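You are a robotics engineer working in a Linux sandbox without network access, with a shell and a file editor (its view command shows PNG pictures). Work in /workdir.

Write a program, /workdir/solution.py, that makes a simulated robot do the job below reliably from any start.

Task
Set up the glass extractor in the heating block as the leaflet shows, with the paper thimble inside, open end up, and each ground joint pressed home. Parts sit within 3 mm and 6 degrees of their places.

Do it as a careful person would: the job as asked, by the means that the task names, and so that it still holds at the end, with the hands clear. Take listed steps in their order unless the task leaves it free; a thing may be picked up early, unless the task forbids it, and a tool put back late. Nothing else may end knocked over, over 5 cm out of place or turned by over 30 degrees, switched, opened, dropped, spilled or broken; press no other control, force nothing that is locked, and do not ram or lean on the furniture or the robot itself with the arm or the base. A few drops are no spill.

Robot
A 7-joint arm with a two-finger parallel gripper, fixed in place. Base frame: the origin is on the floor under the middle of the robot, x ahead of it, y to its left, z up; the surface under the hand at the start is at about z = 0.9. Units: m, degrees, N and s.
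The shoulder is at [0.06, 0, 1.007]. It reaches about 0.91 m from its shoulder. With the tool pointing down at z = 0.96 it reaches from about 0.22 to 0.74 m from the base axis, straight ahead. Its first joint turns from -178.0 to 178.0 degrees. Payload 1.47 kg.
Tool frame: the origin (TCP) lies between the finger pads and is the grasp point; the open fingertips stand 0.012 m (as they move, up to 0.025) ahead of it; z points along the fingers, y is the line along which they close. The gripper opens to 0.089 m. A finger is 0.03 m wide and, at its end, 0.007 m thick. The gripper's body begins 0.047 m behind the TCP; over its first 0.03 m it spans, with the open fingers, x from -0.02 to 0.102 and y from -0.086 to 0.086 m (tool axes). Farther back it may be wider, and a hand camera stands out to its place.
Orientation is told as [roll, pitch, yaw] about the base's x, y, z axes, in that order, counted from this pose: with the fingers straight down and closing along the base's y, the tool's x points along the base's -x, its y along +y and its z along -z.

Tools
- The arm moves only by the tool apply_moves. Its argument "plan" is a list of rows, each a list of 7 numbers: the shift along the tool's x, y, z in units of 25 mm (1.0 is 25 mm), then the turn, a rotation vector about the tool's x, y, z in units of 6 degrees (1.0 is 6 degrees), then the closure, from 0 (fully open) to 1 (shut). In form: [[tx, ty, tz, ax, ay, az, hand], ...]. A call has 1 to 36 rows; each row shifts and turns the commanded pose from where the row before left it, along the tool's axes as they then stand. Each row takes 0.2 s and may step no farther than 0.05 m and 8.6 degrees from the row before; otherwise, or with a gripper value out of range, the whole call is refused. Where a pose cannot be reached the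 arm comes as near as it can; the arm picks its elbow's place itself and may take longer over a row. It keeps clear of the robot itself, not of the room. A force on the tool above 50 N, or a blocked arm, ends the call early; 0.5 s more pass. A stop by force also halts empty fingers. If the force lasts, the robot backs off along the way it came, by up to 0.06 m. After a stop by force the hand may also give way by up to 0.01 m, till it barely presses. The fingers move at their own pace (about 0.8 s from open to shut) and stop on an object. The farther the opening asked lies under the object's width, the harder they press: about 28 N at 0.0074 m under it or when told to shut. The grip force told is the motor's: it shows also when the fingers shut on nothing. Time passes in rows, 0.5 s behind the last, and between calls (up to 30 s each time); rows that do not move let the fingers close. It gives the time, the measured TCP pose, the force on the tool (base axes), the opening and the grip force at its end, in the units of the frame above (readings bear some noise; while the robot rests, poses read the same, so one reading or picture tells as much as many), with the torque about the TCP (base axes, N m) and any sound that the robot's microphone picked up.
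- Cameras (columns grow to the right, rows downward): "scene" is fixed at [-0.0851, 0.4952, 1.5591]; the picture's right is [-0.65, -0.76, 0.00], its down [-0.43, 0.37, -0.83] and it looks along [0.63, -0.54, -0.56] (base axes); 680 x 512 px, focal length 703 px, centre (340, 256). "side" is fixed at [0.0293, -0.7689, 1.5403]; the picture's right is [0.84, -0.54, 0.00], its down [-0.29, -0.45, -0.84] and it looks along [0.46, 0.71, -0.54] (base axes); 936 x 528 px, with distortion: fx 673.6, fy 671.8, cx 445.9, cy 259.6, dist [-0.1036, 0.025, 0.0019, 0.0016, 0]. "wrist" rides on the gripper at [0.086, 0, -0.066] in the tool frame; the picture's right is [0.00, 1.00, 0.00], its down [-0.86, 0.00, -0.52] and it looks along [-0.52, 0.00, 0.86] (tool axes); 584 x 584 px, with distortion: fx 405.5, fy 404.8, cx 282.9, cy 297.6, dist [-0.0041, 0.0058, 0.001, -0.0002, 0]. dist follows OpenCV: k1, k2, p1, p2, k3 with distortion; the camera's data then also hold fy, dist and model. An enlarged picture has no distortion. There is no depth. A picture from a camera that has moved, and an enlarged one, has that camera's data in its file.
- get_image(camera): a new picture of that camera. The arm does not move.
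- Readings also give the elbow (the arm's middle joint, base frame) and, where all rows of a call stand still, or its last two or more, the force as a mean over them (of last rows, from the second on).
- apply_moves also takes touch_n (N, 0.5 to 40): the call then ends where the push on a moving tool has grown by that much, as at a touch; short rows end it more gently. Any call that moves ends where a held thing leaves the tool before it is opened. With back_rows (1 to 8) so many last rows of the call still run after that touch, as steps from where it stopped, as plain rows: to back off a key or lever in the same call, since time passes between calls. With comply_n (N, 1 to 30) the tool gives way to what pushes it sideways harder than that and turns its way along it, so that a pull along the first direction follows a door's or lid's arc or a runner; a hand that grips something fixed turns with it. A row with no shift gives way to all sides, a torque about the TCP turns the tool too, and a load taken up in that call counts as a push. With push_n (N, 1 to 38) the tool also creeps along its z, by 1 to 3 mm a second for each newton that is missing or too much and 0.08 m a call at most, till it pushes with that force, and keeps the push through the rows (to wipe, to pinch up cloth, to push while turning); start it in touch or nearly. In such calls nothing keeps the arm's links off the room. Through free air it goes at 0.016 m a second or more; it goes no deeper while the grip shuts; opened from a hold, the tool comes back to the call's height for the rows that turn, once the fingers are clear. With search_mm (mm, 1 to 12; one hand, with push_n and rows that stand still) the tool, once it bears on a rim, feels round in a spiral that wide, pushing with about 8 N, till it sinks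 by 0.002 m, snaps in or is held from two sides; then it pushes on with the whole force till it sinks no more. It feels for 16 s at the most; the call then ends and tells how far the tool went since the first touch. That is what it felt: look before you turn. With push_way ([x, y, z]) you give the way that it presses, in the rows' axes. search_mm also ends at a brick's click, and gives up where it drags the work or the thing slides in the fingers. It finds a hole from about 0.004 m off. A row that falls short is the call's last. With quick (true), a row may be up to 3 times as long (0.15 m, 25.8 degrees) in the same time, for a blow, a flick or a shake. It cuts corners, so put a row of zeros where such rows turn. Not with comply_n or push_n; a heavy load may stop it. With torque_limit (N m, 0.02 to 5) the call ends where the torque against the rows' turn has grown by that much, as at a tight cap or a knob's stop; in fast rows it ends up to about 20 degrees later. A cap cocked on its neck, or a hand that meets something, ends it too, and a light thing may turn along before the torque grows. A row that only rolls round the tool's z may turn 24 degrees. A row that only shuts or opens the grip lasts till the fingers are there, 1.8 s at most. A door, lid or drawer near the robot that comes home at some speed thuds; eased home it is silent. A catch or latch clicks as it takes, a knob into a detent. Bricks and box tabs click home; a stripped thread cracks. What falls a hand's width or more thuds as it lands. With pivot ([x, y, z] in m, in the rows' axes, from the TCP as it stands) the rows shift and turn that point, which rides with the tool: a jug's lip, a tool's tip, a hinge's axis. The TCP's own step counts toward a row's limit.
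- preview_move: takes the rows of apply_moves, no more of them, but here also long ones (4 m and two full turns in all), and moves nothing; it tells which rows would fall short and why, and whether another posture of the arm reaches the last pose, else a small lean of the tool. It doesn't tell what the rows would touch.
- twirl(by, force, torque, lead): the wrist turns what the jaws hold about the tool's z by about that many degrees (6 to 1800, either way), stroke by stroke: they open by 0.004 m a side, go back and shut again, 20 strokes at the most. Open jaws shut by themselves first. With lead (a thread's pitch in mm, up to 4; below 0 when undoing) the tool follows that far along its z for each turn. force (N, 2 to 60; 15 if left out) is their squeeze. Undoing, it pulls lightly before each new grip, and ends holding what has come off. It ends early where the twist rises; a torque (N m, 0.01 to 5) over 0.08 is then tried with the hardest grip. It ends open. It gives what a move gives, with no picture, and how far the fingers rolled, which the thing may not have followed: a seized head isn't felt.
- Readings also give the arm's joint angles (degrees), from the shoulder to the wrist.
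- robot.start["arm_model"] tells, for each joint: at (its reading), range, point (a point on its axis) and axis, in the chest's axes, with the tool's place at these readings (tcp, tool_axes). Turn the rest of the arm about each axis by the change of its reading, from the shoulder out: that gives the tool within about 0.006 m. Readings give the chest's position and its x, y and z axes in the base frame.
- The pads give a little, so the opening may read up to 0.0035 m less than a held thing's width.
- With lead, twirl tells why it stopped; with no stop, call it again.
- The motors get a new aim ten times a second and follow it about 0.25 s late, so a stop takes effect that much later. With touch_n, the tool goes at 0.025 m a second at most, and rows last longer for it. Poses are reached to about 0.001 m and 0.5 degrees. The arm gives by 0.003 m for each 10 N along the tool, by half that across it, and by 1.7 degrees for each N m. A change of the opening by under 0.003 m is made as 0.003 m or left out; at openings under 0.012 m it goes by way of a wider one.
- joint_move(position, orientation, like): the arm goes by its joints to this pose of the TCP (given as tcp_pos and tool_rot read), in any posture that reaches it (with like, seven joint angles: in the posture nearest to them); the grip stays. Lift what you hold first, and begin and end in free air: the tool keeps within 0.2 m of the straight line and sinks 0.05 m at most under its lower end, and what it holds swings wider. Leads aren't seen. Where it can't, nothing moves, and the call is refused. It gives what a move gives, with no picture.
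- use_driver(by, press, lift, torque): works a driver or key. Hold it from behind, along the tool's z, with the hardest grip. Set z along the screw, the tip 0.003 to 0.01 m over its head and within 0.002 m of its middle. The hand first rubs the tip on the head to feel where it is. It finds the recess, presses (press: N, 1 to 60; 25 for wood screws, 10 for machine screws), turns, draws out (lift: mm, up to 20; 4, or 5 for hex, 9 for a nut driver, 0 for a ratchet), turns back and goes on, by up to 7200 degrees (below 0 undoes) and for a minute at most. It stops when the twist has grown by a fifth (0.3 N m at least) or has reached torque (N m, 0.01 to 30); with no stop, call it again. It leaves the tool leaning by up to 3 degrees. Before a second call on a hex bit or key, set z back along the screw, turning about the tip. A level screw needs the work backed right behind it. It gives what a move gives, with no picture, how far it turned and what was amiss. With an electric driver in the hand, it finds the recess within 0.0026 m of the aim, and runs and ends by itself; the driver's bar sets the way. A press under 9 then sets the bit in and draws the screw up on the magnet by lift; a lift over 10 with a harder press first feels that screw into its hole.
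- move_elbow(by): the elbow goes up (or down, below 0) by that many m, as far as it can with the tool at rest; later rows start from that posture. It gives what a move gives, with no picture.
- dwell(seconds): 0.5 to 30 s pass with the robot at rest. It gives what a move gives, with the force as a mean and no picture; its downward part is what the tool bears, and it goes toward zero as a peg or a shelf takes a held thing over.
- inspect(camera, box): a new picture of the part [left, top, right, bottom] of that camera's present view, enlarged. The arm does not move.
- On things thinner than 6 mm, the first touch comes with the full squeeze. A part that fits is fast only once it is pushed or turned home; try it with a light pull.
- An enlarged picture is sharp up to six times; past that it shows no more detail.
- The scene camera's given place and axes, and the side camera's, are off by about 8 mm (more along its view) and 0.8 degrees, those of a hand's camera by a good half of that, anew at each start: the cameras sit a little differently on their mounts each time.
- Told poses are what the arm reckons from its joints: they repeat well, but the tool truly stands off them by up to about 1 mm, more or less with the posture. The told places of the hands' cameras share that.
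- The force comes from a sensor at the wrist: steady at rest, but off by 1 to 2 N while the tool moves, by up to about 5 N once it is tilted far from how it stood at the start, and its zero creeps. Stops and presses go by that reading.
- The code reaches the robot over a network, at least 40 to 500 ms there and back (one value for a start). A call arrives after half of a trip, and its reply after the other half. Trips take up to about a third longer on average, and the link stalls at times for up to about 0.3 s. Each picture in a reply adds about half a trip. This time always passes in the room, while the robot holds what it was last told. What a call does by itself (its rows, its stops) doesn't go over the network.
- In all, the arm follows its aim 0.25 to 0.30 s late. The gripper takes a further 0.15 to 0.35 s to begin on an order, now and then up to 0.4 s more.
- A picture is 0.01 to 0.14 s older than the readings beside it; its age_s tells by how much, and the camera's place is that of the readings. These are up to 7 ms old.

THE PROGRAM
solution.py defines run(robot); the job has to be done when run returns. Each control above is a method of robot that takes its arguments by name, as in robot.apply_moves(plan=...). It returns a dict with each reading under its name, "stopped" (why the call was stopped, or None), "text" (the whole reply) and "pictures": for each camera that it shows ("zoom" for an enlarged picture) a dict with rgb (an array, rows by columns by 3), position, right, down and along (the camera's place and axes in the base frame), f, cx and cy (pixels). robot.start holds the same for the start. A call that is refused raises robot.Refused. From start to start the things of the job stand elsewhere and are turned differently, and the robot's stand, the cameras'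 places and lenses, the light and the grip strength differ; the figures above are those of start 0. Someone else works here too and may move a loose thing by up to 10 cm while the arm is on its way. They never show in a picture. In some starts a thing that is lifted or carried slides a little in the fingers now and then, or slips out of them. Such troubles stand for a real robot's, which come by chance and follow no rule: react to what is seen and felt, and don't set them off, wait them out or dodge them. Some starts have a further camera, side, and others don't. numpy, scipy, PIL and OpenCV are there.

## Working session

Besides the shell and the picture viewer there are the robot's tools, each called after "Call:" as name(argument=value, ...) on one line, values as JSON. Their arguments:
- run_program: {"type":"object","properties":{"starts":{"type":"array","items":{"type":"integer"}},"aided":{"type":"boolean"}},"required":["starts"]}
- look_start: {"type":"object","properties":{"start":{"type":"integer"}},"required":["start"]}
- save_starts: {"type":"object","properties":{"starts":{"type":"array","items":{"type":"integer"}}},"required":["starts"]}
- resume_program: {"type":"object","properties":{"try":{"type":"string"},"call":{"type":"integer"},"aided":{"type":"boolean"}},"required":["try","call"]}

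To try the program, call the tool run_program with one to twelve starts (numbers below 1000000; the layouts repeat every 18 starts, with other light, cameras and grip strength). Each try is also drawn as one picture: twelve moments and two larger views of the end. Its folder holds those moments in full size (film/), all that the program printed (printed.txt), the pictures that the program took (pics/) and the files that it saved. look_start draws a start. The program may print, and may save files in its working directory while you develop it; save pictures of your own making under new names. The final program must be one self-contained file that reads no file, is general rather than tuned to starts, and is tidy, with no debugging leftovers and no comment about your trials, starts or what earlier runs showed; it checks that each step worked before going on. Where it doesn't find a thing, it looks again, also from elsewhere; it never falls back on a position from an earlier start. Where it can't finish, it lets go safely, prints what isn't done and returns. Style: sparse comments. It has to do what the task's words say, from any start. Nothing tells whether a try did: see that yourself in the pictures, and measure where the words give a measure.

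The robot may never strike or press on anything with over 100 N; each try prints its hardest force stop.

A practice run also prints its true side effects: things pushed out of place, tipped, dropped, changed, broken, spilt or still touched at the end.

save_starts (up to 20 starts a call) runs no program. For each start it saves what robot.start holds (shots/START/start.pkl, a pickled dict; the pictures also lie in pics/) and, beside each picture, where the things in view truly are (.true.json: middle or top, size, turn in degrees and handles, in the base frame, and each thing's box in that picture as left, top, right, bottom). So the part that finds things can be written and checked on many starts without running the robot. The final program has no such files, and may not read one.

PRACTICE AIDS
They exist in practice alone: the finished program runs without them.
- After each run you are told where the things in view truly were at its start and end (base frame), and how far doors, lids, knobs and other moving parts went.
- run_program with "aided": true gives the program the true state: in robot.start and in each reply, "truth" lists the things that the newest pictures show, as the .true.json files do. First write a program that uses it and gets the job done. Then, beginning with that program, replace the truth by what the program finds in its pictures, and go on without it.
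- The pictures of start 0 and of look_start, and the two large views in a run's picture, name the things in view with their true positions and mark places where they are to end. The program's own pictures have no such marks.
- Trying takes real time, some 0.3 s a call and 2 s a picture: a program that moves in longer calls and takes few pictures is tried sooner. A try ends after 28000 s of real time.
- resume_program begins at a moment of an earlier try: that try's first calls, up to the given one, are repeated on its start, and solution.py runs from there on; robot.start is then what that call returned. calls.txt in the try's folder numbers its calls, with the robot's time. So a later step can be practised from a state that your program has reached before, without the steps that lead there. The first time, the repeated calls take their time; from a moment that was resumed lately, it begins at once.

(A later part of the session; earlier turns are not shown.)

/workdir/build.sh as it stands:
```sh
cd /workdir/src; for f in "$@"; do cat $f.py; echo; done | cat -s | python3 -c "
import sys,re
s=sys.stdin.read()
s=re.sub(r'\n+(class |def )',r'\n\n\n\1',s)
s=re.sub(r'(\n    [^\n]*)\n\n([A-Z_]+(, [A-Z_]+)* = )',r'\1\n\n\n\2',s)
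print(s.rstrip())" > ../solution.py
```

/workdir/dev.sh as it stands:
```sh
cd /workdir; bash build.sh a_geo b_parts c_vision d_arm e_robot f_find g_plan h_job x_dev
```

```bash
cd /workdir && cat src/f_find.py src/g_plan.py
```

```text
LEAST_SCORES = {FLASK: 0.2, BODY: 0.23, CONDENSER: 0.4, HOLDER: 0.5}


def upright(T):
    return T[..., 2, 2] > 0.98


def liberty(shape, T):
    """Ways in which a thing that rests so may be off, scaled to about 1 mm."""
    if not isinstance(shape, Part):
        return freedom(np.eye(3)[:2] * MM, [UP * 1.3 * MM / shape.span])
    axis = T[:3, 2]
    if T[2, 2] > 0.9999:
        return freedom(np.eye(3)[:2] * MM)
    across = unit(np.cross(axis, UP))
    return freedom([1.5 * MM * axis, MM * across, 0.25 * MM * UP], [0.025 * np.cross(axis, across), 0.008 * across])


def standing(shape, spots):
    return frame(spots, UP, heading(RANDOM.uniform(0, 2 * np.pi, len(spots))))


def lying(part, spots, pitch=0.0):
    """Poses with random turns whose middle is one radius above each spot."""
    turn, roll = RANDOM.uniform(0, 2 * np.pi, (2, len(spots)))
    axis = heading(turn) * np.cos(pitch + 0 * turn)[:, None] + np.outer(np.sin(pitch + 0 * turn), UP)
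    side = Rotation.from_rotvec(axis * roll[:, None]).apply(heading(turn + np.pi / 2))
    return frame(spots + UP * (part.radius - MM) - axis * part.length / 2, axis, side)


def rolled(poses, count):
    return (poses[:, None] @ frame(0.0, UP, heading(circle(count)))).reshape(-1, 4, 4)


def search(shape, poses, views, tolerance, count=4):
    """The best few of many guesses, each improved, with their scores."""
    poses, _ = best_apart(shape, poses, support(shape, poses, views, tolerance, 3), 40 * count, 2 * tolerance)
    poses, scores = climb(shape, poses, views, tolerance * np.array([0.9, 0.6]), 30)
    poses, _ = best_apart(shape, poses, scores, 4 * count, 2 * tolerance)
    if shape.rods:
        ends = twisted(poses, np.c_[0 * poses[:, :3, 3], np.pi * poses[:, :3, 0]], middle(shape, poses))
        poses = climb(shape, np.vstack([poses, ends[ends[:, 2, 2] > -0.9]]), views, tolerance * np.array([0.9, 0.6]))[0]
    poses, scores = climb(shape, poses, views, tolerance * np.array([0.6, 0.45, 0.35, 0.3]))
    return best_apart(shape, poses, scores, count, 2 * tolerance)


def best_roll(part, T, views):
    """The pose turned about its axis so that the part's rods are where the pictures show them."""
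    poses = rolled(T[None], 720)
    scores = support(part.arms, poses, views, 0.5 * MM)
    scores = sum(np.roll(scores, k) for k in range(-2, 3)) / 5
    return poses[scores.argmax()], scores.max()


def label_turn(T, views):
    """The block's turn as told by the dark label on its wall, and how plainly that label is seen."""
    out = heading(circle(720))
    wall = T[:3, 3] + BLOCK.radius * out + np.arange(14.5, 41)[:, None, None] * MM * UP
    dark, seen = np.zeros((2, len(out)))
    for view in views:
        grey = cv2.remap(np.log(view.smooth.mean(2) + 3), view.project(wall).astype(np.float32), None, cv2.INTER_LINEAR)
        contrast = np.minimum(grey[:3].mean(0), grey[-3:].mean(0)) - np.percentile(grey[6:21], 20, axis=0)
        facing = (unit(view.camera[:3, 3] - wall[13]) * out).sum(1)
        weight = np.maximum(facing - 0.12, 0) * view.shows(wall[0]) * view.shows(wall[-1])
        dark, seen = dark + weight * (np.clip(contrast / 0.5, 0, 1) - 0.5), seen + weight
    window = (np.arange(len(out))[:, None] + np.arange(-48, 49)) % len(out)
    match = (dark / (seen + 0.02))[window].mean(1)
    best = match.argmax()
    return azimuth(out[best]) + np.pi / 2, 2 * match[best]


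class Finder(Worker):
    """Finds the things and keeps their poses up to date."""

    def spots(self, centres, reach, density):
        low, high = np.min(centres, 0) - reach, np.max(centres, 0) + reach
        spots = RANDOM.uniform(low, high, (int(density * np.prod((high - low)[:2])), 3))
        spots[:, 2] = self.bench.level
        return spots[np.abs(np.hypot(spots[:, 0], spots[:, 1]) - 0.58) < 0.32]

    def seat(self, part):
        base, height, _ = SEATS[part]
        return shifted(frame(self.bench.poses[base][:3, 3], UP, self.bench.poses[BLOCK][:3, 0]), UP * height)

    def hole(self, part):
        return self.bench.poses[HOLDER] @ frame(HOLES[part])

    def resting(self, part, poses):
        """Those poses in which the part sinks into nothing and is borne on both sides of its middle."""
        gaps = self.bench.gaps(placed(poses, part.spine[:, :3]), PARTS) - part.spine[:, 3]
        borne = (np.maximum(gaps[:, :6].min(1), gaps[:, 5:].min(1)) < 0.008) | (poses[:, 2, 2] == 0) & (gaps.min(1) < 0.003)
        return poses[np.where(upright(poses), gaps[:, 5:].min(1) > -0.006, (gaps.min(1) > -0.008) & borne)]

    def guesses(self, shape, spots, anyhow):
        """Poses in which a thing may rest at these spots: its usual ones, or all."""
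        if shape is LEAFLET:
            return frame(spots, UP, heading(azimuth(spots) - np.pi / 2 + RANDOM.uniform(-0.8, 0.8, len(spots))))
        if shape not in PARTS:
            return standing(shape, spots)
        poses = [lying(shape, spots) if shape.rods else standing(shape, spots)]
        if anyhow:
            gaps = self.bench.gaps(spots + UP * 0.04, PARTS)
            near = np.repeat(spots[gaps < 0.035], 4, 0)
            leaning = lying(shape, near, RANDOM.uniform(-1.1, 1.1, len(near)))
            leaning[:, 2, 3] += np.abs(leaning[:, 2, 2]) * (shape.length / 2 - 0.4 * shape.radius) - RANDOM.uniform(0, 0.01, len(near))
            poses += [leaning, lying(shape, spots[gaps < 0.01] + UP * 2 * HOLDER.HALF[2]), standing(shape, spots[::8]) if shape.rods else lying(shape, spots)]
        poses = [self.resting(shape, batch) for kind in poses for batch in np.array_split(kind, len(kind) // 20000 + 1)]
        places = ([self.hole(shape)] if shape in HOLES else []) + ([self.seat(shape)] if SEATS[shape][0] in self.bench.poses else [])
        for T in places:
            if np.linalg.norm((spots - T[:3, 3])[:, :2], axis=1).min() < 0.02:
                poses.append(standing(shape, T[:3, 3] + RANDOM.normal(size=(200, 3)) * [0.002, 0.002, 0]))
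        return np.vstack(poses)

    def candidates(self, shape, views, anyhow=False):
        density, tolerance = {BLOCK: (2e4, 6), HOLDER: (1e5, 7), LEAFLET: (1e5, 8), BODY: (5e5, 3), CONDENSER: (2e5, 4)}.get(shape, (1e5, 3))
        for view in views:
            view.cover_only([placed(T, other.skin) for other, T in self.bench.poses.items()
                             if other not in (shape, BODY) and not (other in (BLOCK, HOLDER) and (anyhow or shape is TUBE))])
        spots = self.spots([view.camera[:3, 3] for view in views], 0.3, density)
        poses, scores = search(shape, self.guesses(shape, spots, anyhow), views, tolerance * MM, 6)
        if shape is HOLDER:
            poses, scores = climb(shape, rolled(poses, 2), views, np.array([4, 3, 2]) * MM)
        return best_apart(shape, poses, scores, 4, 0.065 if shape.rods else 0.02)

    def gauge(self, shape, T, views):
        """The pose near T that these close pictures show best, and how well."""
        if shape not in PARTS:
            poses = climb(shape, T[None], views, np.array([6, 4, 3, 2]) * MM)[0]
        else:
            near = climb(shape, np.tile(T, (30, 1, 1)), views, [3 * MM], 2)[0]
            poses = search(shape, np.vstack([near, self.guesses(shape, self.spots([middle(shape, T)], 0.025, 2e6), T[2, 2] ** 2 > 0.01)]), views, 3 * MM, 4)[0]
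        results = []
        for pose in poses:
            (pose,), (score,), aligned, _ = fit([(shape, pose, 3 * liberty(shape, pose))], views, (1.4, 1, 0.7, 0.5, 0.5))
            pose, bonus = best_roll(shape, pose, aligned) if shape.rods else (pose, 0)
            results.append((score + 0.4 * bonus, pose, score))
        return max(results, key=lambda result: result[0])[1:]

    def confirm(self, shape, T):
        """Looks closely for a thing near T, measures it, and tells whether it is there."""
        for _ in range(3):
            self.bench.poses[shape] = T
            sunk = shape is THIMBLE and T[2, 3] > self.bench.level + 0.08
            views = self.close_ups(shape, T, [90] if sunk else [52, 52, 52, 88] if upright(T) and shape.rods else [65, 65])
            if not views:
                break
            found, score = self.gauge(shape, T, views)
            self.note('confirm', shape, found, score)
            if score < (0.2 if sunk else LEAST_SCORES.get(shape, 0.3)):
                break
            moved, T = np.linalg.norm(middle(shape, found) - middle(shape, T)), found
            if moved < 0.02:
                self.bench.poses[shape] = T
                if shape is BLOCK:
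                    self.read_label(views)
                return True
        del self.bench.poses[shape]
        return False

    def locate(self, shape):
        """Measures a thing where it was last seen, or else searches the bench for it."""
        self.set_opening(OPEN)
        if shape in self.bench.poses and self.confirm(shape, self.bench.poses[shape]):
            return self.bench.poses[shape]
        for sweep in range(3):
            views = self.overview(sweep)
            for anyhow in (False, True):
                for T, score in zip(*self.candidates(shape, views, anyhow)):
                    self.note('candidate', shape, T, score)
                    if score > 0.1 and self.confirm(shape, T):
                        return self.bench.poses[shape]
        raise Trouble(f'the {shape.name} is nowhere to be seen')

    def calibrate(self, shapes, views, widths):
        things = [(shape, self.bench.poses[shape], 10 * liberty(shape, self.bench.poses[shape])) for shape in shapes]
        found = fit(things, views, widths, self.wrist.error, 0.002)
        self.wrist.error, self.bench.level = found.mount, found.poses[0][2, 3]
        self.bench.poses.update(zip(shapes, found.poses))
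        for view in views:
            view.camera = view.told @ found.mount

    def align(self, camera):
        """Finds how a fixed camera truly stands, from the large things, and tells whether that worked."""
        things = [(shape, self.bench.poses[shape], np.zeros((0, 6))) for shape in (BLOCK, HOLDER, LEAFLET)]
        spots = self.spots([middle(shape, T) for shape, T, _ in things], 0.1, 1e4)
        u, v = camera.lens.project(spots[camera.lens.shows(spots)]).astype(int).T
        camera.table_colour = np.median(np.log(camera.lens.smooth[v, u] + 3), 0)
        views = [self.picture_from(camera, middle(shape, T), 0.8 * shape.span + 0.04) for shape, T, _ in things]
        shifts = np.c_[(*grid(*[np.arange(-42, 43, 2) * MM] * 2),)] @ camera.lens.told[:3, :2].T
        shift = shifts[sum(support(shape, shifted(T, shifts), [view], 3 * MM) for (shape, T, _), view in zip(things, views)).argmax()]
        for view in views:
            view.camera, view.doubt = shifted(view.camera, -shift), 0.0
        _, scores, _, camera.error = fit(things, views, (5, 4, 3, 2, 1.4, 1, 0.7, 0.7), np.linalg.inv(views[0].told) @ views[0].camera)
        self.note('align', BLOCK, self.bench.poses[BLOCK], camera.name, *scores, camera.error[:3, 3] * 1000, np.degrees(turn_between(np.eye(4), camera.error)))
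        return min(scores[:2]) > 0.2

    def read_label(self, views):
        T = self.bench.poses[BLOCK]
        for dip in (35, 45, None):
            turn, plain = label_turn(T, views)
            if plain > 0.6:
                self.bench.poses[BLOCK] = frame(T[:3, 3], UP, heading(turn))
                return
            if dip:
                views = views + self.close_ups(BLOCK, T, [dip] * 4)
        raise Trouble('the label on the block cannot be read')

    def survey(self):
        """Finds everything, and how the hand camera sits on its mount."""
        for sweep in range(3):
            views = self.overview(sweep)
            self.wrist.table_colour = np.median([view.table_colour for view in views], 0)
            for view in views:
                view.table_colour = self.wrist.table_colour
            for shape in (BLOCK, HOLDER, LEAFLET):
                poses, scores = self.candidates(shape, views)
                self.note('survey', shape, poses[0], scores[0])
                if scores[0] > 0.25:
                    self.bench.poses[shape] = poses[0]
            if len(self.bench.poses) == 3:
                break
        else:
            raise Trouble('the block, the holder or the leaflet is nowhere to be seen')
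        for view in views:
            view.cover_only([])
        self.calibrate([BLOCK, HOLDER, LEAFLET], views, (6, 4, 3, 2, 1.4, 1))
        for part in (TUBE, CONDENSER, FLASK, THIMBLE, BODY):
            poses, scores = self.candidates(part, views)
            self.note('survey', part, poses[0], scores[0])
            self.bench.poses[part] = poses[0]
        for view in views:
            view.cover_only([])
        close = self.close_ups(BLOCK, self.bench.poses[BLOCK], [52] * 4)
        self.calibrate([BLOCK, HOLDER], views + close, (3, 2, 1.4, 1, 0.7, 0.5, 0.5))
        self.read_label(close)
        self.note('calibrated', BLOCK, self.bench.poses[BLOCK], 0)
        for shape in (HOLDER, BODY, CONDENSER, THIMBLE, TUBE):
            self.locate(shape)
        self.park()
        cameras = [Camera(self.robot, name) for name in self.robot.start['pictures'] if name != 'wrist']
        self.fixed = [camera for camera in cameras if self.align(camera)]
def grips(part, T):
    """Tool poses in the part's frame, with the part's width there and how poor each hold is."""
    ways = circle(24) if upright(T) else np.radians(np.add(*grid([0, 180], [-30, -22, -15, -8, 0, 8, 15, 22, 30])))
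    way, tilt, depth, zone = grid(azimuth(np.cross(UP, T[2, :3] + 1e-9)) + ways, np.radians(np.arange(-120, 121, 15)),
                                  [0.015] if upright(T) else [0.014, 0.01, 0.006], range(len(GRIPS[part])))
    edge, end, width, poor = np.array(GRIPS[part])[zone].T
    sin, cos = np.abs(np.sin(tilt)), np.abs(np.cos(tilt))
    beyond = depth - 0.015 * cos
    inward = heading(way + np.pi / 2) * np.where(tilt < 0, -1, 1)[:, None]
    z = inward * sin[:, None] - np.outer(end * np.cos(tilt), UP)
    tips = np.outer(edge + end * 0.015 * sin, UP) + inward * beyond[:, None]
    poses = frame(tips - z * tips_ahead(width)[:, None], z, np.cross(heading(way), z))
    axis = placed(np.linalg.inv(poses), np.outer(np.arange(0, part.length, MM), UP))
    contact = ((np.abs(axis[..., 0]) < 0.014) & (np.abs(tips_ahead(width)[:, None] - 0.018 - axis[..., 2]) < 0.017)).sum(1)
    costs = 12 / np.clip(contact, 1, 20) + 0.3 * sin * upright(T) + 100 * (0.015 - depth) + 2 * (np.abs(tilt) > 1.6)
    costs += poor * (not upright(T)) + 0.5 * zone * upright(T)
    pad = np.c_[(*grid(np.linspace(-0.015, 0.015, 5), [0], np.linspace(-0.03, 0, 6)),)]
    pads = placed(poses, pad + np.c_[0 * width, width / 2, tips_ahead(width)][:, None])
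    keep = (contact > 4) & (part.distance(pads).min(1) > -0.0008) & ~((np.abs(axis[..., 0]) < 0.04) & (axis[..., 2] < -0.035)).any(1) & ((T @ poses)[:, 2, 2] < 0.05)
    return poses[keep], width[keep], costs[keep]


# Poses to put a part in, with their costs, how deep it dips in there, and from how high it is let down.
Places = namedtuple('Places', 'goals costs depth rise')
Move = namedtuple('Move', 'part grip width opening goal depth rise over_part over_goal final cost')


class Planner(Finder):
    """Chooses grips and postures."""

    def __init__(self, robot):
        super().__init__(robot)
        self.origin, self.vacated = None, []

    def handling(self, tools, widths, play, rise, part):
        """For tool poses that are reached from above: the cost of each, and the posture up there."""
        _, first, same = np.unique(np.c_[tools.reshape(-1, 16), widths].round(4) + 0.0, axis=0, return_index=True, return_inverse=True)
        tools, widths = tools[first], widths[first]
        room = np.full(len(tools), -1.0)
        for width in np.unique(widths):
            chosen = (widths == width) & (tools[:, 2, 2] < 0.05)
            spheres = np.vstack([hand(width), hand(width + 2 * play)])
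            room[chosen] = np.min([self.bench.room(shifted(tools[chosen], UP * up), spheres, [part]) for up in (0, 0.02, rise)], 0)
        free = np.flatnonzero(room > 0.0015)
        low, index = self.arm.postures(tools[free])
        index = free[index]
        costs, postures = np.full(len(tools), np.inf), np.zeros((len(tools), 7))
        if len(index):
            high, found = self.arm.solve(shifted(tools[index], UP * rise), low)
            cost = np.maximum(self.arm.strain(low), self.arm.strain(high)) + 0.004 / np.minimum(room[index], 0.015)
            cost[~found | (np.abs(high - low).max(1) > 0.6) | (np.minimum(self.bench.arm_room(low), self.bench.arm_room(high)) < 0.003)] = np.inf
            order = np.argsort(-cost)
            costs[index[order]], postures[index[order]] = cost[order], high[order]
        return costs[same.ravel()], postures[same.ravel()]

    def plan(self, part, places, final=False):
        """The best move that takes the part to one of these places, or None."""
        T, (goals, goal_costs, depth, rise) = self.bench.poses[part], places
        holds, widths, costs = grips(part, T)
        spheres = np.array([hand(width) for width in widths])
        sweep = np.vstack([np.outer([0, 0.02, 0.04], pose[2, :3]) for pose in (T, goals[0])])
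        own = (part.rod_distance(placed(holds, spheres[..., :3]) + sweep[:, None, None]) - spheres[..., 3]).min((0, 2))
        options = []
        for play, extra in ((0.008, 0), (0.003, 1.5)):
            taking, over_part = self.handling(T @ holds, widths, play, 0.05, part)
            usable = np.isfinite(taking) & (own > 0.001) & ~(upright(goals[0]) & (holds[:, 2, 3] < 0.025))
            hold, goal = grid(np.argsort(np.where(usable, costs + taking, np.inf))[:min(usable.sum(), 300)], np.arange(len(goals)))
            if len(hold):
                leaving, over_goal = self.handling(goals[goal] @ holds[hold], widths[hold], play, rise, part)
                total = extra + costs[hold] + taking[hold] + goal_costs[goal] + leaving + 0.15 * np.abs(over_goal - over_part[hold]).sum(1)
                options += [Move(part, holds[h], widths[h], widths[h] + 2 * play, goals[goal[k]], depth, rise, over_part[h], over_goal[k], final, total[k])
                            for k in np.argsort(total)[:10] for h in [hold[k]] if np.isfinite(total[k])]
        others = Bench(self.arm, self.bench.level, {shape: pose for shape, pose in self.bench.poses.items() if shape is not part})
        for move in sorted(options, key=lambda move: move.cost):
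            in_hand = np.linalg.inv(move.grip)
            if others.route(move.over_part, move.over_goal, loaded(part, in_hand, move.width), in_hand[:3, 2]) is not None:
                return move
        return None

    def free_spots(self, part, count):
        """Spots on the table between the things, with the most room round them, and how cramped each is."""
        corners = np.array([middle(shape, T) for shape, T in self.bench.poses.items()] + [self.origin[:3, 3]] + self.vacated)
        spots = RANDOM.dirichlet(np.full(len(corners), 0.3), 1000) @ corners
        spots[:, 2] = self.bench.level
        ring = spots[:, None] + heading(circle(12)) * np.array([0.001, 0.035, 0.07])[:, None, None, None] + UP * 0.03
        costs = 100 * (0.03 - self.bench.gaps(ring, [part]).min((0, 2))) + 10 * np.abs(np.linalg.norm(spots[:, :2], axis=1) - 0.5)
        spots, costs = best_apart(BLOCK, frame(spots), -costs, count, 0.05)
        return spots[:, :3, 3], -costs

    def seats(self, part):
        seat = self.seat(part)
        goals = seat[None] if part.rods else rolled(frame(seat[:3, 3], UP, self.bench.poses[part][:3, 0])[None], 24)
        if part is THIMBLE:
            goals = np.vstack([shifted(goals, UP * (BODY.length + 0.002 - edge - SEATS[part][1])) for edge, *_ in GRIPS[part]])
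        return Places(goals, 150 * (goals[:, 2, 3] - goals[:, 2, 3].min()), 0.02 if part is THIMBLE else SEATS[part][2], SEATS[part][2] + 0.018)

    def stands(self, part, keenness=0.3):
        """Upright places in the holder or on the table, best turned as on the stack when seen from the robot."""
        spots, costs = (self.hole(part)[None, :3, 3], np.zeros(1)) if part in HOLES else self.free_spots(part, 3)
        block = self.bench.poses[BLOCK]
        spot, turn = grid(np.arange(len(spots)), wrap(circle(24)))
        goals = frame(spots[spot], UP, heading(turn + azimuth(block[:3, 0]) + azimuth(spots[spot]) - azimuth(block[:3, 3])))
        return Places(goals, costs[spot] + np.abs(turn) * bool(part.rods) * keenness, 0.022 * (part in HOLES), 0.045)

    def beds(self, part, across):
        """Places to lie with room round them, best with the top towards the robot; across is the part's way to keep level."""
        spots, costs = self.free_spots(part, 5)
        spot, turn = grid(np.arange(len(spots)), wrap(circle(12)))
        axis = heading(azimuth(spots[spot]) + np.pi + turn)
        goals = frame(0.0, axis, np.cross(UP, axis)) @ frame(0.0, UP, across * [1, -1, 0] + 1e-9)
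        goals[:, :3, 3] = spots[spot] - axis * part.length / 2
        goals[:, 2, 3] += self.bench.level - placed(goals, part.skin)[..., 2].min(1)
        return Places(goals, costs[spot] + 0.5 * np.abs(turn), 0.0, 0.05)

    def next_move(self, part):
        """Onto the stack if that can be done, else onto its feet, else into the open."""
        T = self.origin = self.bench.poses[part]
        return (upright(T) and self.plan(part, self.seats(part), final=True)
                or self.plan(part, self.stands(part, 3 if upright(T) else 0.3))
                or self.plan(part, self.beds(part, np.cross(UP, T[:3, 2]) @ T[:3, :3])))
```

```bash
cd /workdir && cat src/h_job.py src/x_dev.py sm.py lg.sh tmp/v.py tmp/common.py
```

```text
class Job(Planner):
    def __init__(self, robot):
        super().__init__(robot)
        self.done, self.pressed = 0, set()

    def lift(self, by, **options):
        return self.slide(shifted(self.tool, UP * by), **options)

    def centred(self, T):
        """A part's pose in the tool frame once the jaws have shut on it."""
        in_hand = np.linalg.inv(self.tool) @ T
        in_hand = frame(in_hand[:3, 3], in_hand[:3, 2] * [1, 0, 1], in_hand[:3, 0])
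        in_hand[1, 3] = 0
        return in_hand

    def take(self, move):
        part, T = move.part, self.bench.poses[move.part]
        self.set_opening(move.opening)
        if not self.travel(shifted(T @ move.grip, UP * 0.05), move.over_part):
            raise Trouble(f'there is no way to the {part.name}')
        view = self.picture_of(middle(part, T), part.span + 0.015)
        score = climb(part, T[None], [view], np.array([2, 1.4, 1]) * MM)[1][0]
        self.note('hover', part, T, score)
        if score < 0.1:
            raise Trouble(f'the {part.name} is no longer in its place')
        self.slide(shifted(T @ move.grip, UP * 0.04))
        if not self.slide(T @ move.grip, touch_n=8):
            self.lift(0.05)
            raise Trouble(f'the fingers met something at the {part.name}')
        width = self.set_opening(move.width - 0.004 if part is THIMBLE else 0)
        if not -0.0045 < width - move.width < 0.003 or self.reading['grip_force'] < 4:
            self.set_opening(move.opening)
            self.lift(0.05)
            raise Trouble(f'the fingers missed the {part.name}')
        self.held, self.in_hand, self.held_width = part, self.centred(T), width
        self.vacated.append(middle(part, T))
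        del self.bench.poses[part]
        self.lift(0.05, step=0.012)

    def gauge_held(self):
        """Measures how the part lies in the fingers now, and tells how far its foot has moved there."""
        part, T, tool = self.held, self.tool @ self.in_hand, self.tool
        views = [self.picture_of(middle(part, T), part.span + 0.02)]
        views += [self.picture_from(camera, middle(part, T), part.span + 0.03) for camera in self.fixed]
        lever = np.cross(tool[:3, 1], middle(part, T) - tool[:3, 3])
        ways = np.array([[*T[:3, 2] * MM, 0, 0, 0], [*np.cross(tool[:3, 1], T[:3, 2]) * 0.5 * MM, 0, 0, 0], [*lever * 0.015, *tool[:3, 1] * 0.015]])
        amounts = RANDOM.normal(size=(3000, 3)) * RANDOM.uniform(0, 12, (3000, 1))
        guesses = twisted(T, amounts @ ways, middle(part, T))
        guesses = best_apart(part, guesses, support(part, guesses, views, 1.5 * MM) - 0.003 * np.linalg.norm(amounts, axis=1), 8, 2 * MM)[0]
        guesses, scores = climb(part, guesses, views, np.array([1, 0.7, 0.5]) * MM, ways=ways)
        same, other = (fit([(part, pose, ways)], views, (1, 0.7, 0.5, 0.5)) for pose in (T, guesses[scores.argmax()]))
        found = (other if other.scores[0] > 1.25 * same.scores[0] + 0.05 else same).poses[0]
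        self.note('held', part, found, same.scores[0], other.scores[0], local(T, same.poses[0][:3, 3]) * 1000, local(T, other.poses[0][:3, 3]) * 1000, np.degrees(turn_between(T, found)))
        self.in_hand = np.linalg.inv(tool) @ found
        return np.linalg.norm(found[:3, 3] - T[:3, 3])

    def aim(self, goal):
        """Brings the held part, wherever it now lies in the fingers, to this pose."""
        for _ in range(3):
            if self.gauge_held() < 0.002:
                return
            tool = goal @ np.linalg.inv(self.in_hand)
            if self.bench.room(np.array([tool, shifted(tool, -UP * 0.02)]), hand(self.held_width)).min() < 0 or not self.slide(tool):
                raise Trouble(f'the {self.held.name} has slid too far in the fingers')

    def lower(self, goal, depth, rise, aloft=False):
        """Lets the held part down into its place, feeling round for the opening if it lands on the rim."""
        offsets = np.vstack([np.zeros((2, 3)), 0.002 * heading(circle(5)), 0.0042 * heading(circle(9))])
        for count, offset in enumerate(offsets if depth else offsets[:1]):
            if count in (0, 1, 7):
                self.slide(shifted(goal, UP * rise) @ np.linalg.inv(self.in_hand))
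                self.aim(shifted(goal, UP * rise))
            tool = shifted(goal, offset) @ np.linalg.inv(self.in_hand)
            self.slide(shifted(tool, UP * (depth + 0.012)))
            self.slide(shifted(tool, -UP * 0.008 * (not aloft)), step=0.004, touch_n=4)
            proud = self.tool[2, 3] - tool[2, 3]
            self.note('lower', self.held, self.tool @ self.in_hand, proud * 1000, offset * 1000)
            if not (aloft or self.reading['stopped']):
                break
            if proud < (0.4 * depth if depth else 0.02):
                return
            self.lift(0.008)
        self.slide(shifted(goal, UP * rise) @ np.linalg.inv(self.in_hand))
        raise Trouble(f'the {self.held.name} does not go into its place')

    def push(self, force, rows=4):
        return self.rows(np.zeros((rows, 6)), push_n=force, push_way=(-self.tool[2, :3]).tolist())['text']

    def press_home(self):
        top = self.tool[2, 3]
        for force in (22, 30, 34, 38):
            snapped = 'snap' in self.push(force)
            if snapped or self.tool[2, 3] < top - 0.02:
                break
        self.push(2)
        return snapped

    def release(self, opening, rise):
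        part, self.held = self.held, None
        self.bench.poses[part] = self.tool @ self.in_hand
        self.set_opening(opening)
        self.lift(rise)

    def carry(self, move):
        self.note('move', move.part, move.goal, move)
        self.take(move)
        if not self.travel(shifted(move.goal @ move.grip, UP * move.rise), move.over_goal):
            raise Trouble(f'there is no way to carry the {move.part.name}')
        self.lower(move.goal, move.depth, move.rise, aloft=move.final and move.part is THIMBLE)
        if move.final and move.part in HOLES and self.press_home():
            self.pressed.add(move.part)
        self.release(move.opening, move.rise)
        self.bench.poses[move.part] = self.seat(move.part) if move.final else move.goal

    def set_down(self):
        """Puts the held part wherever it is safe."""
        part, grip, width = self.held, np.linalg.inv(self.in_hand), np.full(999, self.held_width)
        choices = [self.beds(part, side * grip[:3, 1]) for side in (1, -1)]
        for places in choices + [self.stands(part)] if part in HOLES else [self.stands(part)] + choices:
            costs, postures = self.handling(places.goals @ grip, width[:len(places.goals)], 0.004, places.rise, part)
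            for k in np.argsort(costs + places.costs)[:4]:
                if np.isfinite(costs[k]) and self.travel(shifted(places.goals[k] @ grip, UP * places.rise), postures[k]):
                    self.lower(places.goals[k], places.depth, places.rise)
                    return self.release(self.held_width + 0.008, places.rise)
        raise Trouble(f'there is no place to put the {part.name}')

    def let_go(self):
        """Frees the hand after something went wrong."""
        for _ in range(2):
            try:
                if self.held:
                    self.set_down()
            except Trouble as trouble:
                self.note('trouble', BLOCK, np.eye(4), str(trouble))
        if self.held:
            self.held, part = None, self.held
            self.lift(self.bench.level - placed(self.tool @ self.in_hand, part.skin)[:, 2].min(), touch_n=4)
            self.bench.poses[part] = self.tool @ self.in_hand
            self.set_opening(self.held_width + 0.012)
        if self.bench.room(self.tool[None], hand(OPEN))[0] < 0.04:
            self.lift(0.06, touch_n=10)

    def seated(self, part):
        T, seat = self.bench.poses[part], self.seat(part)
        return upright(T) and np.linalg.norm(T[:3, 3] - seat[:3, 3]) < (0.008 if part is THIMBLE else 0.004)

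    def install(self, part):
        for _ in range(6):
            self.locate(part)
            if self.seated(part) and (part in self.pressed or part not in HOLES):
                return
            move = self.next_move(part)
            if not move:
                raise Trouble(f'the {part.name} cannot be gripped where it is')
            self.carry(move)
        raise Trouble(f'the {part.name} does not get to its place')

    def work(self):
        self.survey()
        for attempt in range(4):
            try:
                if attempt:
                    self.let_go()
                    self.locate(BLOCK)
                    self.locate(HOLDER)
                for part in PARTS[max(self.done - 1, 0):]:
                    self.install(part)
                    self.done = PARTS.index(part) + 1
                return
            except Trouble as trouble:
                self.note('trouble', BLOCK, np.eye(4), str(trouble))
        raise Trouble('gave up')


def run(robot):
    Job(robot).work()
import pickle, traceback
NAMES={'heating block':BLOCK,'extraction flask':FLASK,'paper thimble':THIMBLE,'extractor body':BODY,'coil condenser':CONDENSER,'drying tube':TUBE,'glassware holder':HOLDER,'leaflet':LEAFLET}
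LOG=open('log.txt','w')
def log(*a):
    print(*[np.round(x,1) if isinstance(x,np.ndarray) else '%.2f'%x if isinstance(x,float) else x for x in a],file=LOG,flush=True)
class Spy:
    def __init__(s,r): s.r=r; s.start=r.start; s.Refused=r.Refused; s.truth={}; s.pics=[]; s.notes=[]; s.n=0
    def __getattr__(s,n):
        def f(**k):
            s.n+=1
            try: out=getattr(s.r,n)(**k)
            except s.Refused as e: log('   REFUSED',n,str(e)[:150]); raise
            for t in out.get('truth',[]) or []: s.truth[t['name']]=t
            ex=[l[:130] for l in out['text'].split('\n') if l.split(':')[0] not in ('time_s','tcp_pos','tool_rot','ft_force','torque','grip_width','grip_force','joint angles','elbow','chest position','chest axes','mean force') and not l.startswith('joints allow')]
            if n=='apply_moves':
                opts={a:b for a,b in k.items() if a in('touch_n','push_n')}
                still=not np.any(np.array(k['plan'])[:,:6])
                if [e for e in ex if 'as much as' not in e] or k.get('push_n',0)>5 or (still and not opts and out['grip_force']>2): log('   #%d'%s.n,*['%s=%s'%o for o in opts.items()],'z',out['tcp_pos'][2].__format__('.4f'),'F',out['ft_force'],'M',out['torque'],'w','%.4f'%out['grip_width'],out['grip_force'],*['TOUCH' if 'as much as' in e else e for e in ex])
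            if n=='joint_move':
                d=np.abs(np.array(out['joint angles'])-k['like']).max()
                if d>25 or out['stopped'] or 'heard' in out['text']: log('   #%d jm like off'%s.n,round(d),np.round(k['like']),out['joint angles'],out['stopped'],*ex)
            if n=='inspect':
                p=dict(out['pictures']['zoom']); p['rgb']=cv2.imencode('.jpg',p['rgb'],[1,95])[1]
                s.pics.append((k['camera'],s.w.reading,p,dict(s.truth)))
            return out
        return f
def note(w,tag,shape,T,*more):
    spy=w.robot; t=next((spy.truth[k] for k,v in NAMES.items() if v is shape and k in spy.truth),None); txt=''
    if t and tag not in('move','lower','trouble'):
        c=placed(T,np.array([{BODY:[0.004,0,0.06],CONDENSER:[0,0.0125,0.0595],LEAFLET:[0,0,0.133]}.get(shape,shape.middle[0])]))[0]
        txt='e%s'%np.round((c-t['centre'])*1000,1)
        if shape in(BODY,CONDENSER,BLOCK,HOLDER): txt+=' dyaw %.1f'%np.degrees(wrap(azimuth(T[:3,0])-np.radians(t['yaw'])))
        txt+=' tilt %.1f/%.0f'%(np.degrees(np.arccos(np.clip(T[2,2],-1,1))),t['tilt'])
    if tag=='move':
        m=more[0]; more=['a%d%s s%d w%.0f c%.1f%s'%(round(np.degrees(np.arccos(-m.grip[2,2]))),'^' if m.grip[2,0]>0 else 'v',m.grip[2,3]*1000,m.width*1000,m.cost,'' if m.opening-m.width>0.01 else ' tight'),'to',str(T[:3,3].round(3))]
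    spy.notes.append((tag,shape.name,T,len(spy.pics),w.wrist.error,w.wrist.table_colour,{s.name:p for s,p in w.bench.poses.items()},w.in_hand))
    log('%d t%.0f p%d'%(len(spy.notes)-1,w.reading['time_s'],len(spy.pics)),tag,shape.name.split()[-1],txt,*more)
Worker.note=note
_picture=Camera.picture
def picture(c,at,half,hidden):
    v=_picture(c,at,half,hidden); c.robot.pics[-1]+=((c.error,c.table_colour,hidden,v.doubt),); return v
Camera.picture=picture
def run(robot):
    spy=Spy(robot); w=Job(spy); spy.w=w
    try: w.work()
    except Exception as e: log('' if isinstance(e,Trouble) else traceback.format_exc()[-600:]); print('EXC',repr(e))
    finally: import resource; log('peak MB %d cpu %d'%(resource.getrusage(0).ru_maxrss/1024,time.process_time())); pickle.dump((robot.start,spy.pics,spy.notes),open('log.pkl','wb'))
import sys,glob,re
for d in sorted(glob.glob('/workdir/runs/%s*'%sys.argv[1]),key=lambda d:int(d.split('start')[1])):
    out=[]
    for l in open(d+'/log.txt'):
        l=re.sub(r' +',' ',l.rstrip()).replace('[ ','[').replace(' ]',']').replace(' tilt 0.0/0','')
        f=l.split()
        if len(f)<5: continue
        tag,name=f[3],f[4]; e=re.search(r'e\[(.*?)\]',l); e=[float(x) for x in e[1].split()] if e else [0]; big=max(map(abs,e))
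        dy=re.search(r'dyaw (\S+)',l); dy=float(dy[1]) if dy else 0; lie=re.search(r'tilt (\S+)/',l); lie=lie and float(lie[1])>20
        short=f[0]+' '+' '.join(f[3:])
        if l.startswith(' #'):
            if re.search('heard: (?!snap)|left the|like off|stopped|above',l): out.append(l[:220])
        elif tag=='survey':
            if big>26 or name=='holder' and abs(dy)>5: out.append(short)
        elif tag=='confirm':
            if big>(5 if lie or name=='thimble' else 2.5) or not lie and abs(dy)>2.5 or float(f[-1])<0.3: out.append(short)
        elif tag=='hover':
            if float(f[-1])<0.25: out.append(short)
        elif tag=='held':
            if big>3.2: out.append(short)
        elif tag=='lower':
            if abs(float(f[5]))>2.5: out.append(short.split(' [')[0])
        elif tag=='align':
            sc=[float(x) for x in re.search(r'(scene|side) (\S+) (\S+)',l).groups()[1:]]
            if min(sc)<0.45: out.append(short)
        elif tag=='move':
            if name in('body','condenser') and '0.914' in l or 'tight' in l or re.search(r'0\.9[0-4]\d* *\]',l) and name!='flask': out.append(f[0]+' mv '+name[:4]+' '+l.split(name)[1].split(' to')[0].strip())
        elif tag=='calibrated':
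            if big>2 or abs(dy)>1.5: out.append(short)
        elif tag=='candidate': out.append(f[0]+' cand %.0f %s'%(big,f[-1]))
        else: out.append(short[:200] if l[0].isdigit() else l[:200])
    print('==',d.split('/')[-1],' | '.join(out)[:int(sys.argv[2]) if len(sys.argv)>2 else 1300])
# usage: lg.sh RUNPREFIX REGEX
for d in $(ls -d /workdir/runs/$1* ); do echo "== $(basename $d)"; grep -E "$2" $d/log.txt | sed 's/  */ /g; s/\[ /[/g; s/ \]/]/g; s/ tilt 0.0\/0//'; done
exec(open('tmp/common.py').read())
w,L,N=loadrun(sys.argv[1]); ims=[]
for a in sys.argv[2:]:
    i,_,k=a.partition(':'); s,T,n,M=at(w,N,int(i))
    for l in L[n-int(k or 1):n]: ims.append(draw(mkview(l,M),[(s,T)]))
mont(ims,min(len(ims),4),'tmp/a.png',min(1,2.7/min(len(ims),4)))
import os; os.environ['OPENBLAS_NUM_THREADS']='1'
for f in ['a_geo','b_parts','c_vision','d_arm','e_robot','dbg']+['f_find','g_plan','h_job']: exec(open(f'/workdir/src/{f}.py').read())
exec(open('/workdir/src/x_collect.py').read().split('class Spy')[0])
cv2.setNumThreads(1)
np.set_printoptions(precision=2,suppress=True,linewidth=170)
TC=[None]
def mkview(l,M=np.eye(4),doubt=0.0004):
    if len(l)>4: return View(l[2],M if l[0]=='wrist' else l[4][0],TC[0] if l[0]=='wrist' else l[4][1],l[4][2],l[4][3])
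    T=tool_pose(l[1]); w=l[1]['grip_width']
    return View(l[2],M,TC[0],[placed(T,(FINGER_OUTLINE+[0,w/2,tips_ahead(w)])*[1,side,1]) for side in (1,-1)],doubt)
def load(n):
    st,L=pickle.load(open(f'/workdir/data/{n}.pkl','rb'))
    TC[0]=np.median([View(l[2]).table_colour for l in L[:4]],0)
    return st,L,{NAMES[k]:t for k,t in L[-1][3].items() if k in NAMES}
def pmap(f,xs):
    import multiprocessing as mp
    with mp.Pool(2) as p: return p.map(f,xs,1)
class R: pass
SH={s.name:s for s in NAMES.values()}
def loadrun(d):
    import glob
    d=sorted(glob.glob('/workdir/runs/'+d+'*'))[-1] if not d.startswith('/') and not os.path.exists('/workdir/runs/'+d) else os.path.join('/workdir/runs',d)
    st,L,N=pickle.load(open(d+'/log.pkl','rb'))
    for l in L: l[2]['rgb']=cv2.imdecode(l[2]['rgb'],1)
    TC[0]=N[-1][5]
    r=R(); r.start=st; w=Job(r); w.wrist.table_colour=TC[0]; w.note=lambda *a:None
    return w,L,N
def at(w,N,i):
    tag,name,T,np_,M,tc,P,ih=N[i]; w.bench.poses={SH[k]:v for k,v in P.items()}; w.wrist.error=M; w.in_hand=ih
    if BLOCK in w.bench.poses: w.bench.level=w.bench.poses[BLOCK][2,3]
    return SH[name],T,np_,M
def crop(v,items,c,r,size=480):
    a=v.project(c); h=r*v.scale(c); k=size/2/h
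    p=dict(rgb=cv2.warpAffine(v.rgb,np.array([[k,0,size/2-k*a[0]],[0,k,size/2-k*a[1]]]),(size,size),flags=cv2.INTER_CUBIC),position=v.camera[:3,3],along=v.camera[:3,2],right=v.camera[:3,0],f=v.f*k,cx=size/2+k*(v.centre[0]-a[0])+.5,cy=size/2+k*(v.centre[1]-a[1])+.5)
    return draw(View(p),items)
```

```bash
cd /workdir && bash dev.sh && python3 -c "import ast;ast.parse(open('solution.py').read())" && rm -rf runs/0{0,1}*/pics && ls runs | tail -8
```

```text
017_start1
018_start1
019_start1
019_start2
020_start0
020_start2
020_start3
020_start6
```

Call:
run_program(starts=[0,1,2,3,4,5], aided=true)

```text
start 0: the program ran to its end; ended at 1279 s after 678 calls; force stops 0; side effects: none; picture: runs/021_start0/film.png
truly, at the start (base frame, m): heating block middle [0.53, -0.064, 0.923], turned -91.0 degrees; extraction flask middle [0.454, 0.128, 0.942], turned 47.0 degrees; paper thimble middle [0.341, 0.145, 0.93], turned -100.0 degrees; extractor body middle [0.625, -0.334, 0.918], turned 114.0 degrees; coil condenser middle [0.404, -0.078, 0.915], turned 15.0 degrees; drying tube middle [0.521, -0.375, 0.948], turned -101.0 degrees; glassware holder middle [0.536, -0.297, 0.918], turned -101.0 degrees; leaflet middle [0.733, 0.06, 1.033], turned -90.0 degrees
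truly, at the end (base frame, m): heating block middle [0.531, -0.064, 0.923], turned -90.0 degrees; extraction flask middle [0.53, -0.064, 0.956], turned 29.0 degrees; paper thimble middle [0.529, -0.064, 1.042], turned -146.0 degrees; extractor body middle [0.53, -0.067, 1.038], turned -90.0 degrees; coil condenser middle [0.543, -0.065, 1.137], turned -95.0 degrees; drying tube middle [0.53, -0.064, 1.209], turned -78.0 degrees; leaflet middle [0.733, 0.06, 1.033], turned -90.0 degrees; glassware holder middle [0.536, -0.297, 0.918], turned -101.0 degrees
truly, parts that move: jet pump knob turns from 0 (shut) to 180 (open) degrees: 0 at the start, 0 to 0 on the way, 0 at the end

start 1: the program ran to its end; ended at 518 s after 280 calls; force stops 0; side effects: none; picture: runs/021_start1/film.png
truly, at the start (base frame, m): heating block middle [0.476, -0.062, 0.923], turned 96.0 degrees; extraction flask middle [0.554, 0.327, 0.942], turned -40.0 degrees; paper thimble middle [0.54, 0.185, 0.93], turned 21.0 degrees; extractor body middle [0.628, 0.094, 0.918], turned -32.0 degrees; coil condenser middle [0.522, 0.051, 0.915], turned -48.0 degrees; drying tube middle [0.617, -0.258, 0.948], turned -85.0 degrees
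truly, at the end (base frame, m): heating block middle [0.476, -0.062, 0.923], turned 96.0 degrees; extraction flask middle [0.476, -0.062, 0.956], turned -85.0 degrees; paper thimble middle [0.475, -0.062, 1.041], turned 3.0 degrees; extractor body middle [0.475, -0.059, 1.037], turned 96.0 degrees; coil condenser middle [0.463, -0.064, 1.135], turned 96.0 degrees; drying tube middle [0.476, -0.062, 1.207], turned -70.0 degrees; glassware holder middle [0.609, -0.178, 0.918], turned -85.0 degrees
truly, parts that move: jet pump knob turns from 0 (shut) to 180 (open) degrees: 0 at the start, 0 to 0 on the way, 0 at the end

start 2: the simulator could not run this start; take another

start 3: the program ran to its end; ended at 988 s after 562 calls; force stops 3, the hardest at 86 N; side effects: sox tube is still touched; picture: runs/021_start3/film.png
truly, at the start (base frame, m): heating block middle [0.372, -0.404, 0.923], turned -107.0 degrees; extraction flask middle [0.46, -0.251, 0.942], turned 115.0 degrees; paper thimble middle [0.563, -0.326, 0.93], turned 175.0 degrees; extractor body middle [0.114, -0.769, 0.918], turned -58.0 degrees; coil condenser middle [-0.015, -0.675, 0.915], turned -74.0 degrees; drying tube middle [0.072, -0.691, 0.948], turned -155.0 degrees
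truly, at the end (base frame, m): heating block middle [0.361, -0.404, 0.936], turned -97.0 degrees; extraction flask middle [0.352, -0.412, 0.97], turned 95.0 degrees; paper thimble middle [0.326, -0.438, 1.05], turned 152.0 degrees; extractor body middle [0.327, -0.439, 1.045], turned -102.0 degrees; coil condenser middle [0.31, -0.469, 1.138], turned -99.0 degrees; drying tube middle [0.277, -0.488, 1.2], turned -118.0 degrees; leaflet middle [0.422, -0.682, 1.033], turned -136.0 degrees; glassware holder middle [0.144, -0.657, 0.918], turned -155.0 degrees
truly, parts that move: jet pump knob turns from 0 (shut) to 180 (open) degrees: 0 at the start, 0 to 0 on the way, 0 at the end
EXC Trouble('gave up')

start 4: the program ran to its end; ended at 653 s after 289 calls; force stops 0; side effects: none; picture: runs/021_start4/film.png
truly, at the start (base frame, m): heating block middle [0.412, -0.156, 0.923], turned -95.0 degrees; extraction flask middle [0.541, 0.031, 0.942], turned -99.0 degrees; paper thimble middle [0.597, 0.161, 0.93], turned -41.0 degrees; extractor body middle [0.526, 0.147, 0.918], turned 179.0 degrees; coil condenser middle [0.638, -0.112, 0.915], turned -3.0 degrees; drying tube middle [0.538, -0.292, 0.948], turned -93.0 degrees; glassware holder middle [0.543, -0.212, 0.918], turned -93.0 degrees
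truly, at the end (base frame, m): heating block middle [0.412, -0.156, 0.923], turned -95.0 degrees; extraction flask middle [0.412, -0.155, 0.956], turned -129.0 degrees; paper thimble middle [0.413, -0.156, 1.041], turned -91.0 degrees; extractor body middle [0.411, -0.159, 1.037], turned -94.0 degrees; coil condenser middle [0.424, -0.156, 1.135], turned -95.0 degrees; drying tube middle [0.412, -0.155, 1.207], turned -78.0 degrees; glassware holder middle [0.543, -0.212, 0.918], turned -93.0 degrees

start 5: the program ran to its end; ended at 1211 s after 735 calls; force stops 0; side effects: none; picture: runs/021_start5/film.png
truly, at the start (base frame, m): heating block middle [0.411, -0.041, 0.923], turned 151.0 degrees; extraction flask middle [0.548, -0.099, 0.942], turned -138.0 degrees; paper thimble middle [0.457, 0.121, 0.93], turned 85.0 degrees; extractor body middle [0.38, -0.384, 0.918], turned 156.0 degrees; coil condenser middle [0.364, -0.235, 0.915], turned 118.0 degrees; drying tube middle [0.527, -0.408, 0.948], turned -100.0 degrees
truly, at the end (base frame, m): heating block middle [0.411, -0.041, 0.923], turned 151.0 degrees; extraction flask middle [0.411, -0.041, 0.956], turned -139.0 degrees; paper thimble middle [0.411, -0.041, 1.041], turned 61.0 degrees; extractor body middle [0.407, -0.039, 1.037], turned 151.0 degrees; coil condenser middle [0.405, -0.052, 1.135], turned 152.0 degrees; drying tube middle [0.411, -0.041, 1.207], turned -81.0 degrees
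truly, parts that move: jet pump knob turns from 0 (shut) to 180 (open) degrees: 0 at the start, 0 to 0 on the way, 0 at the end
```

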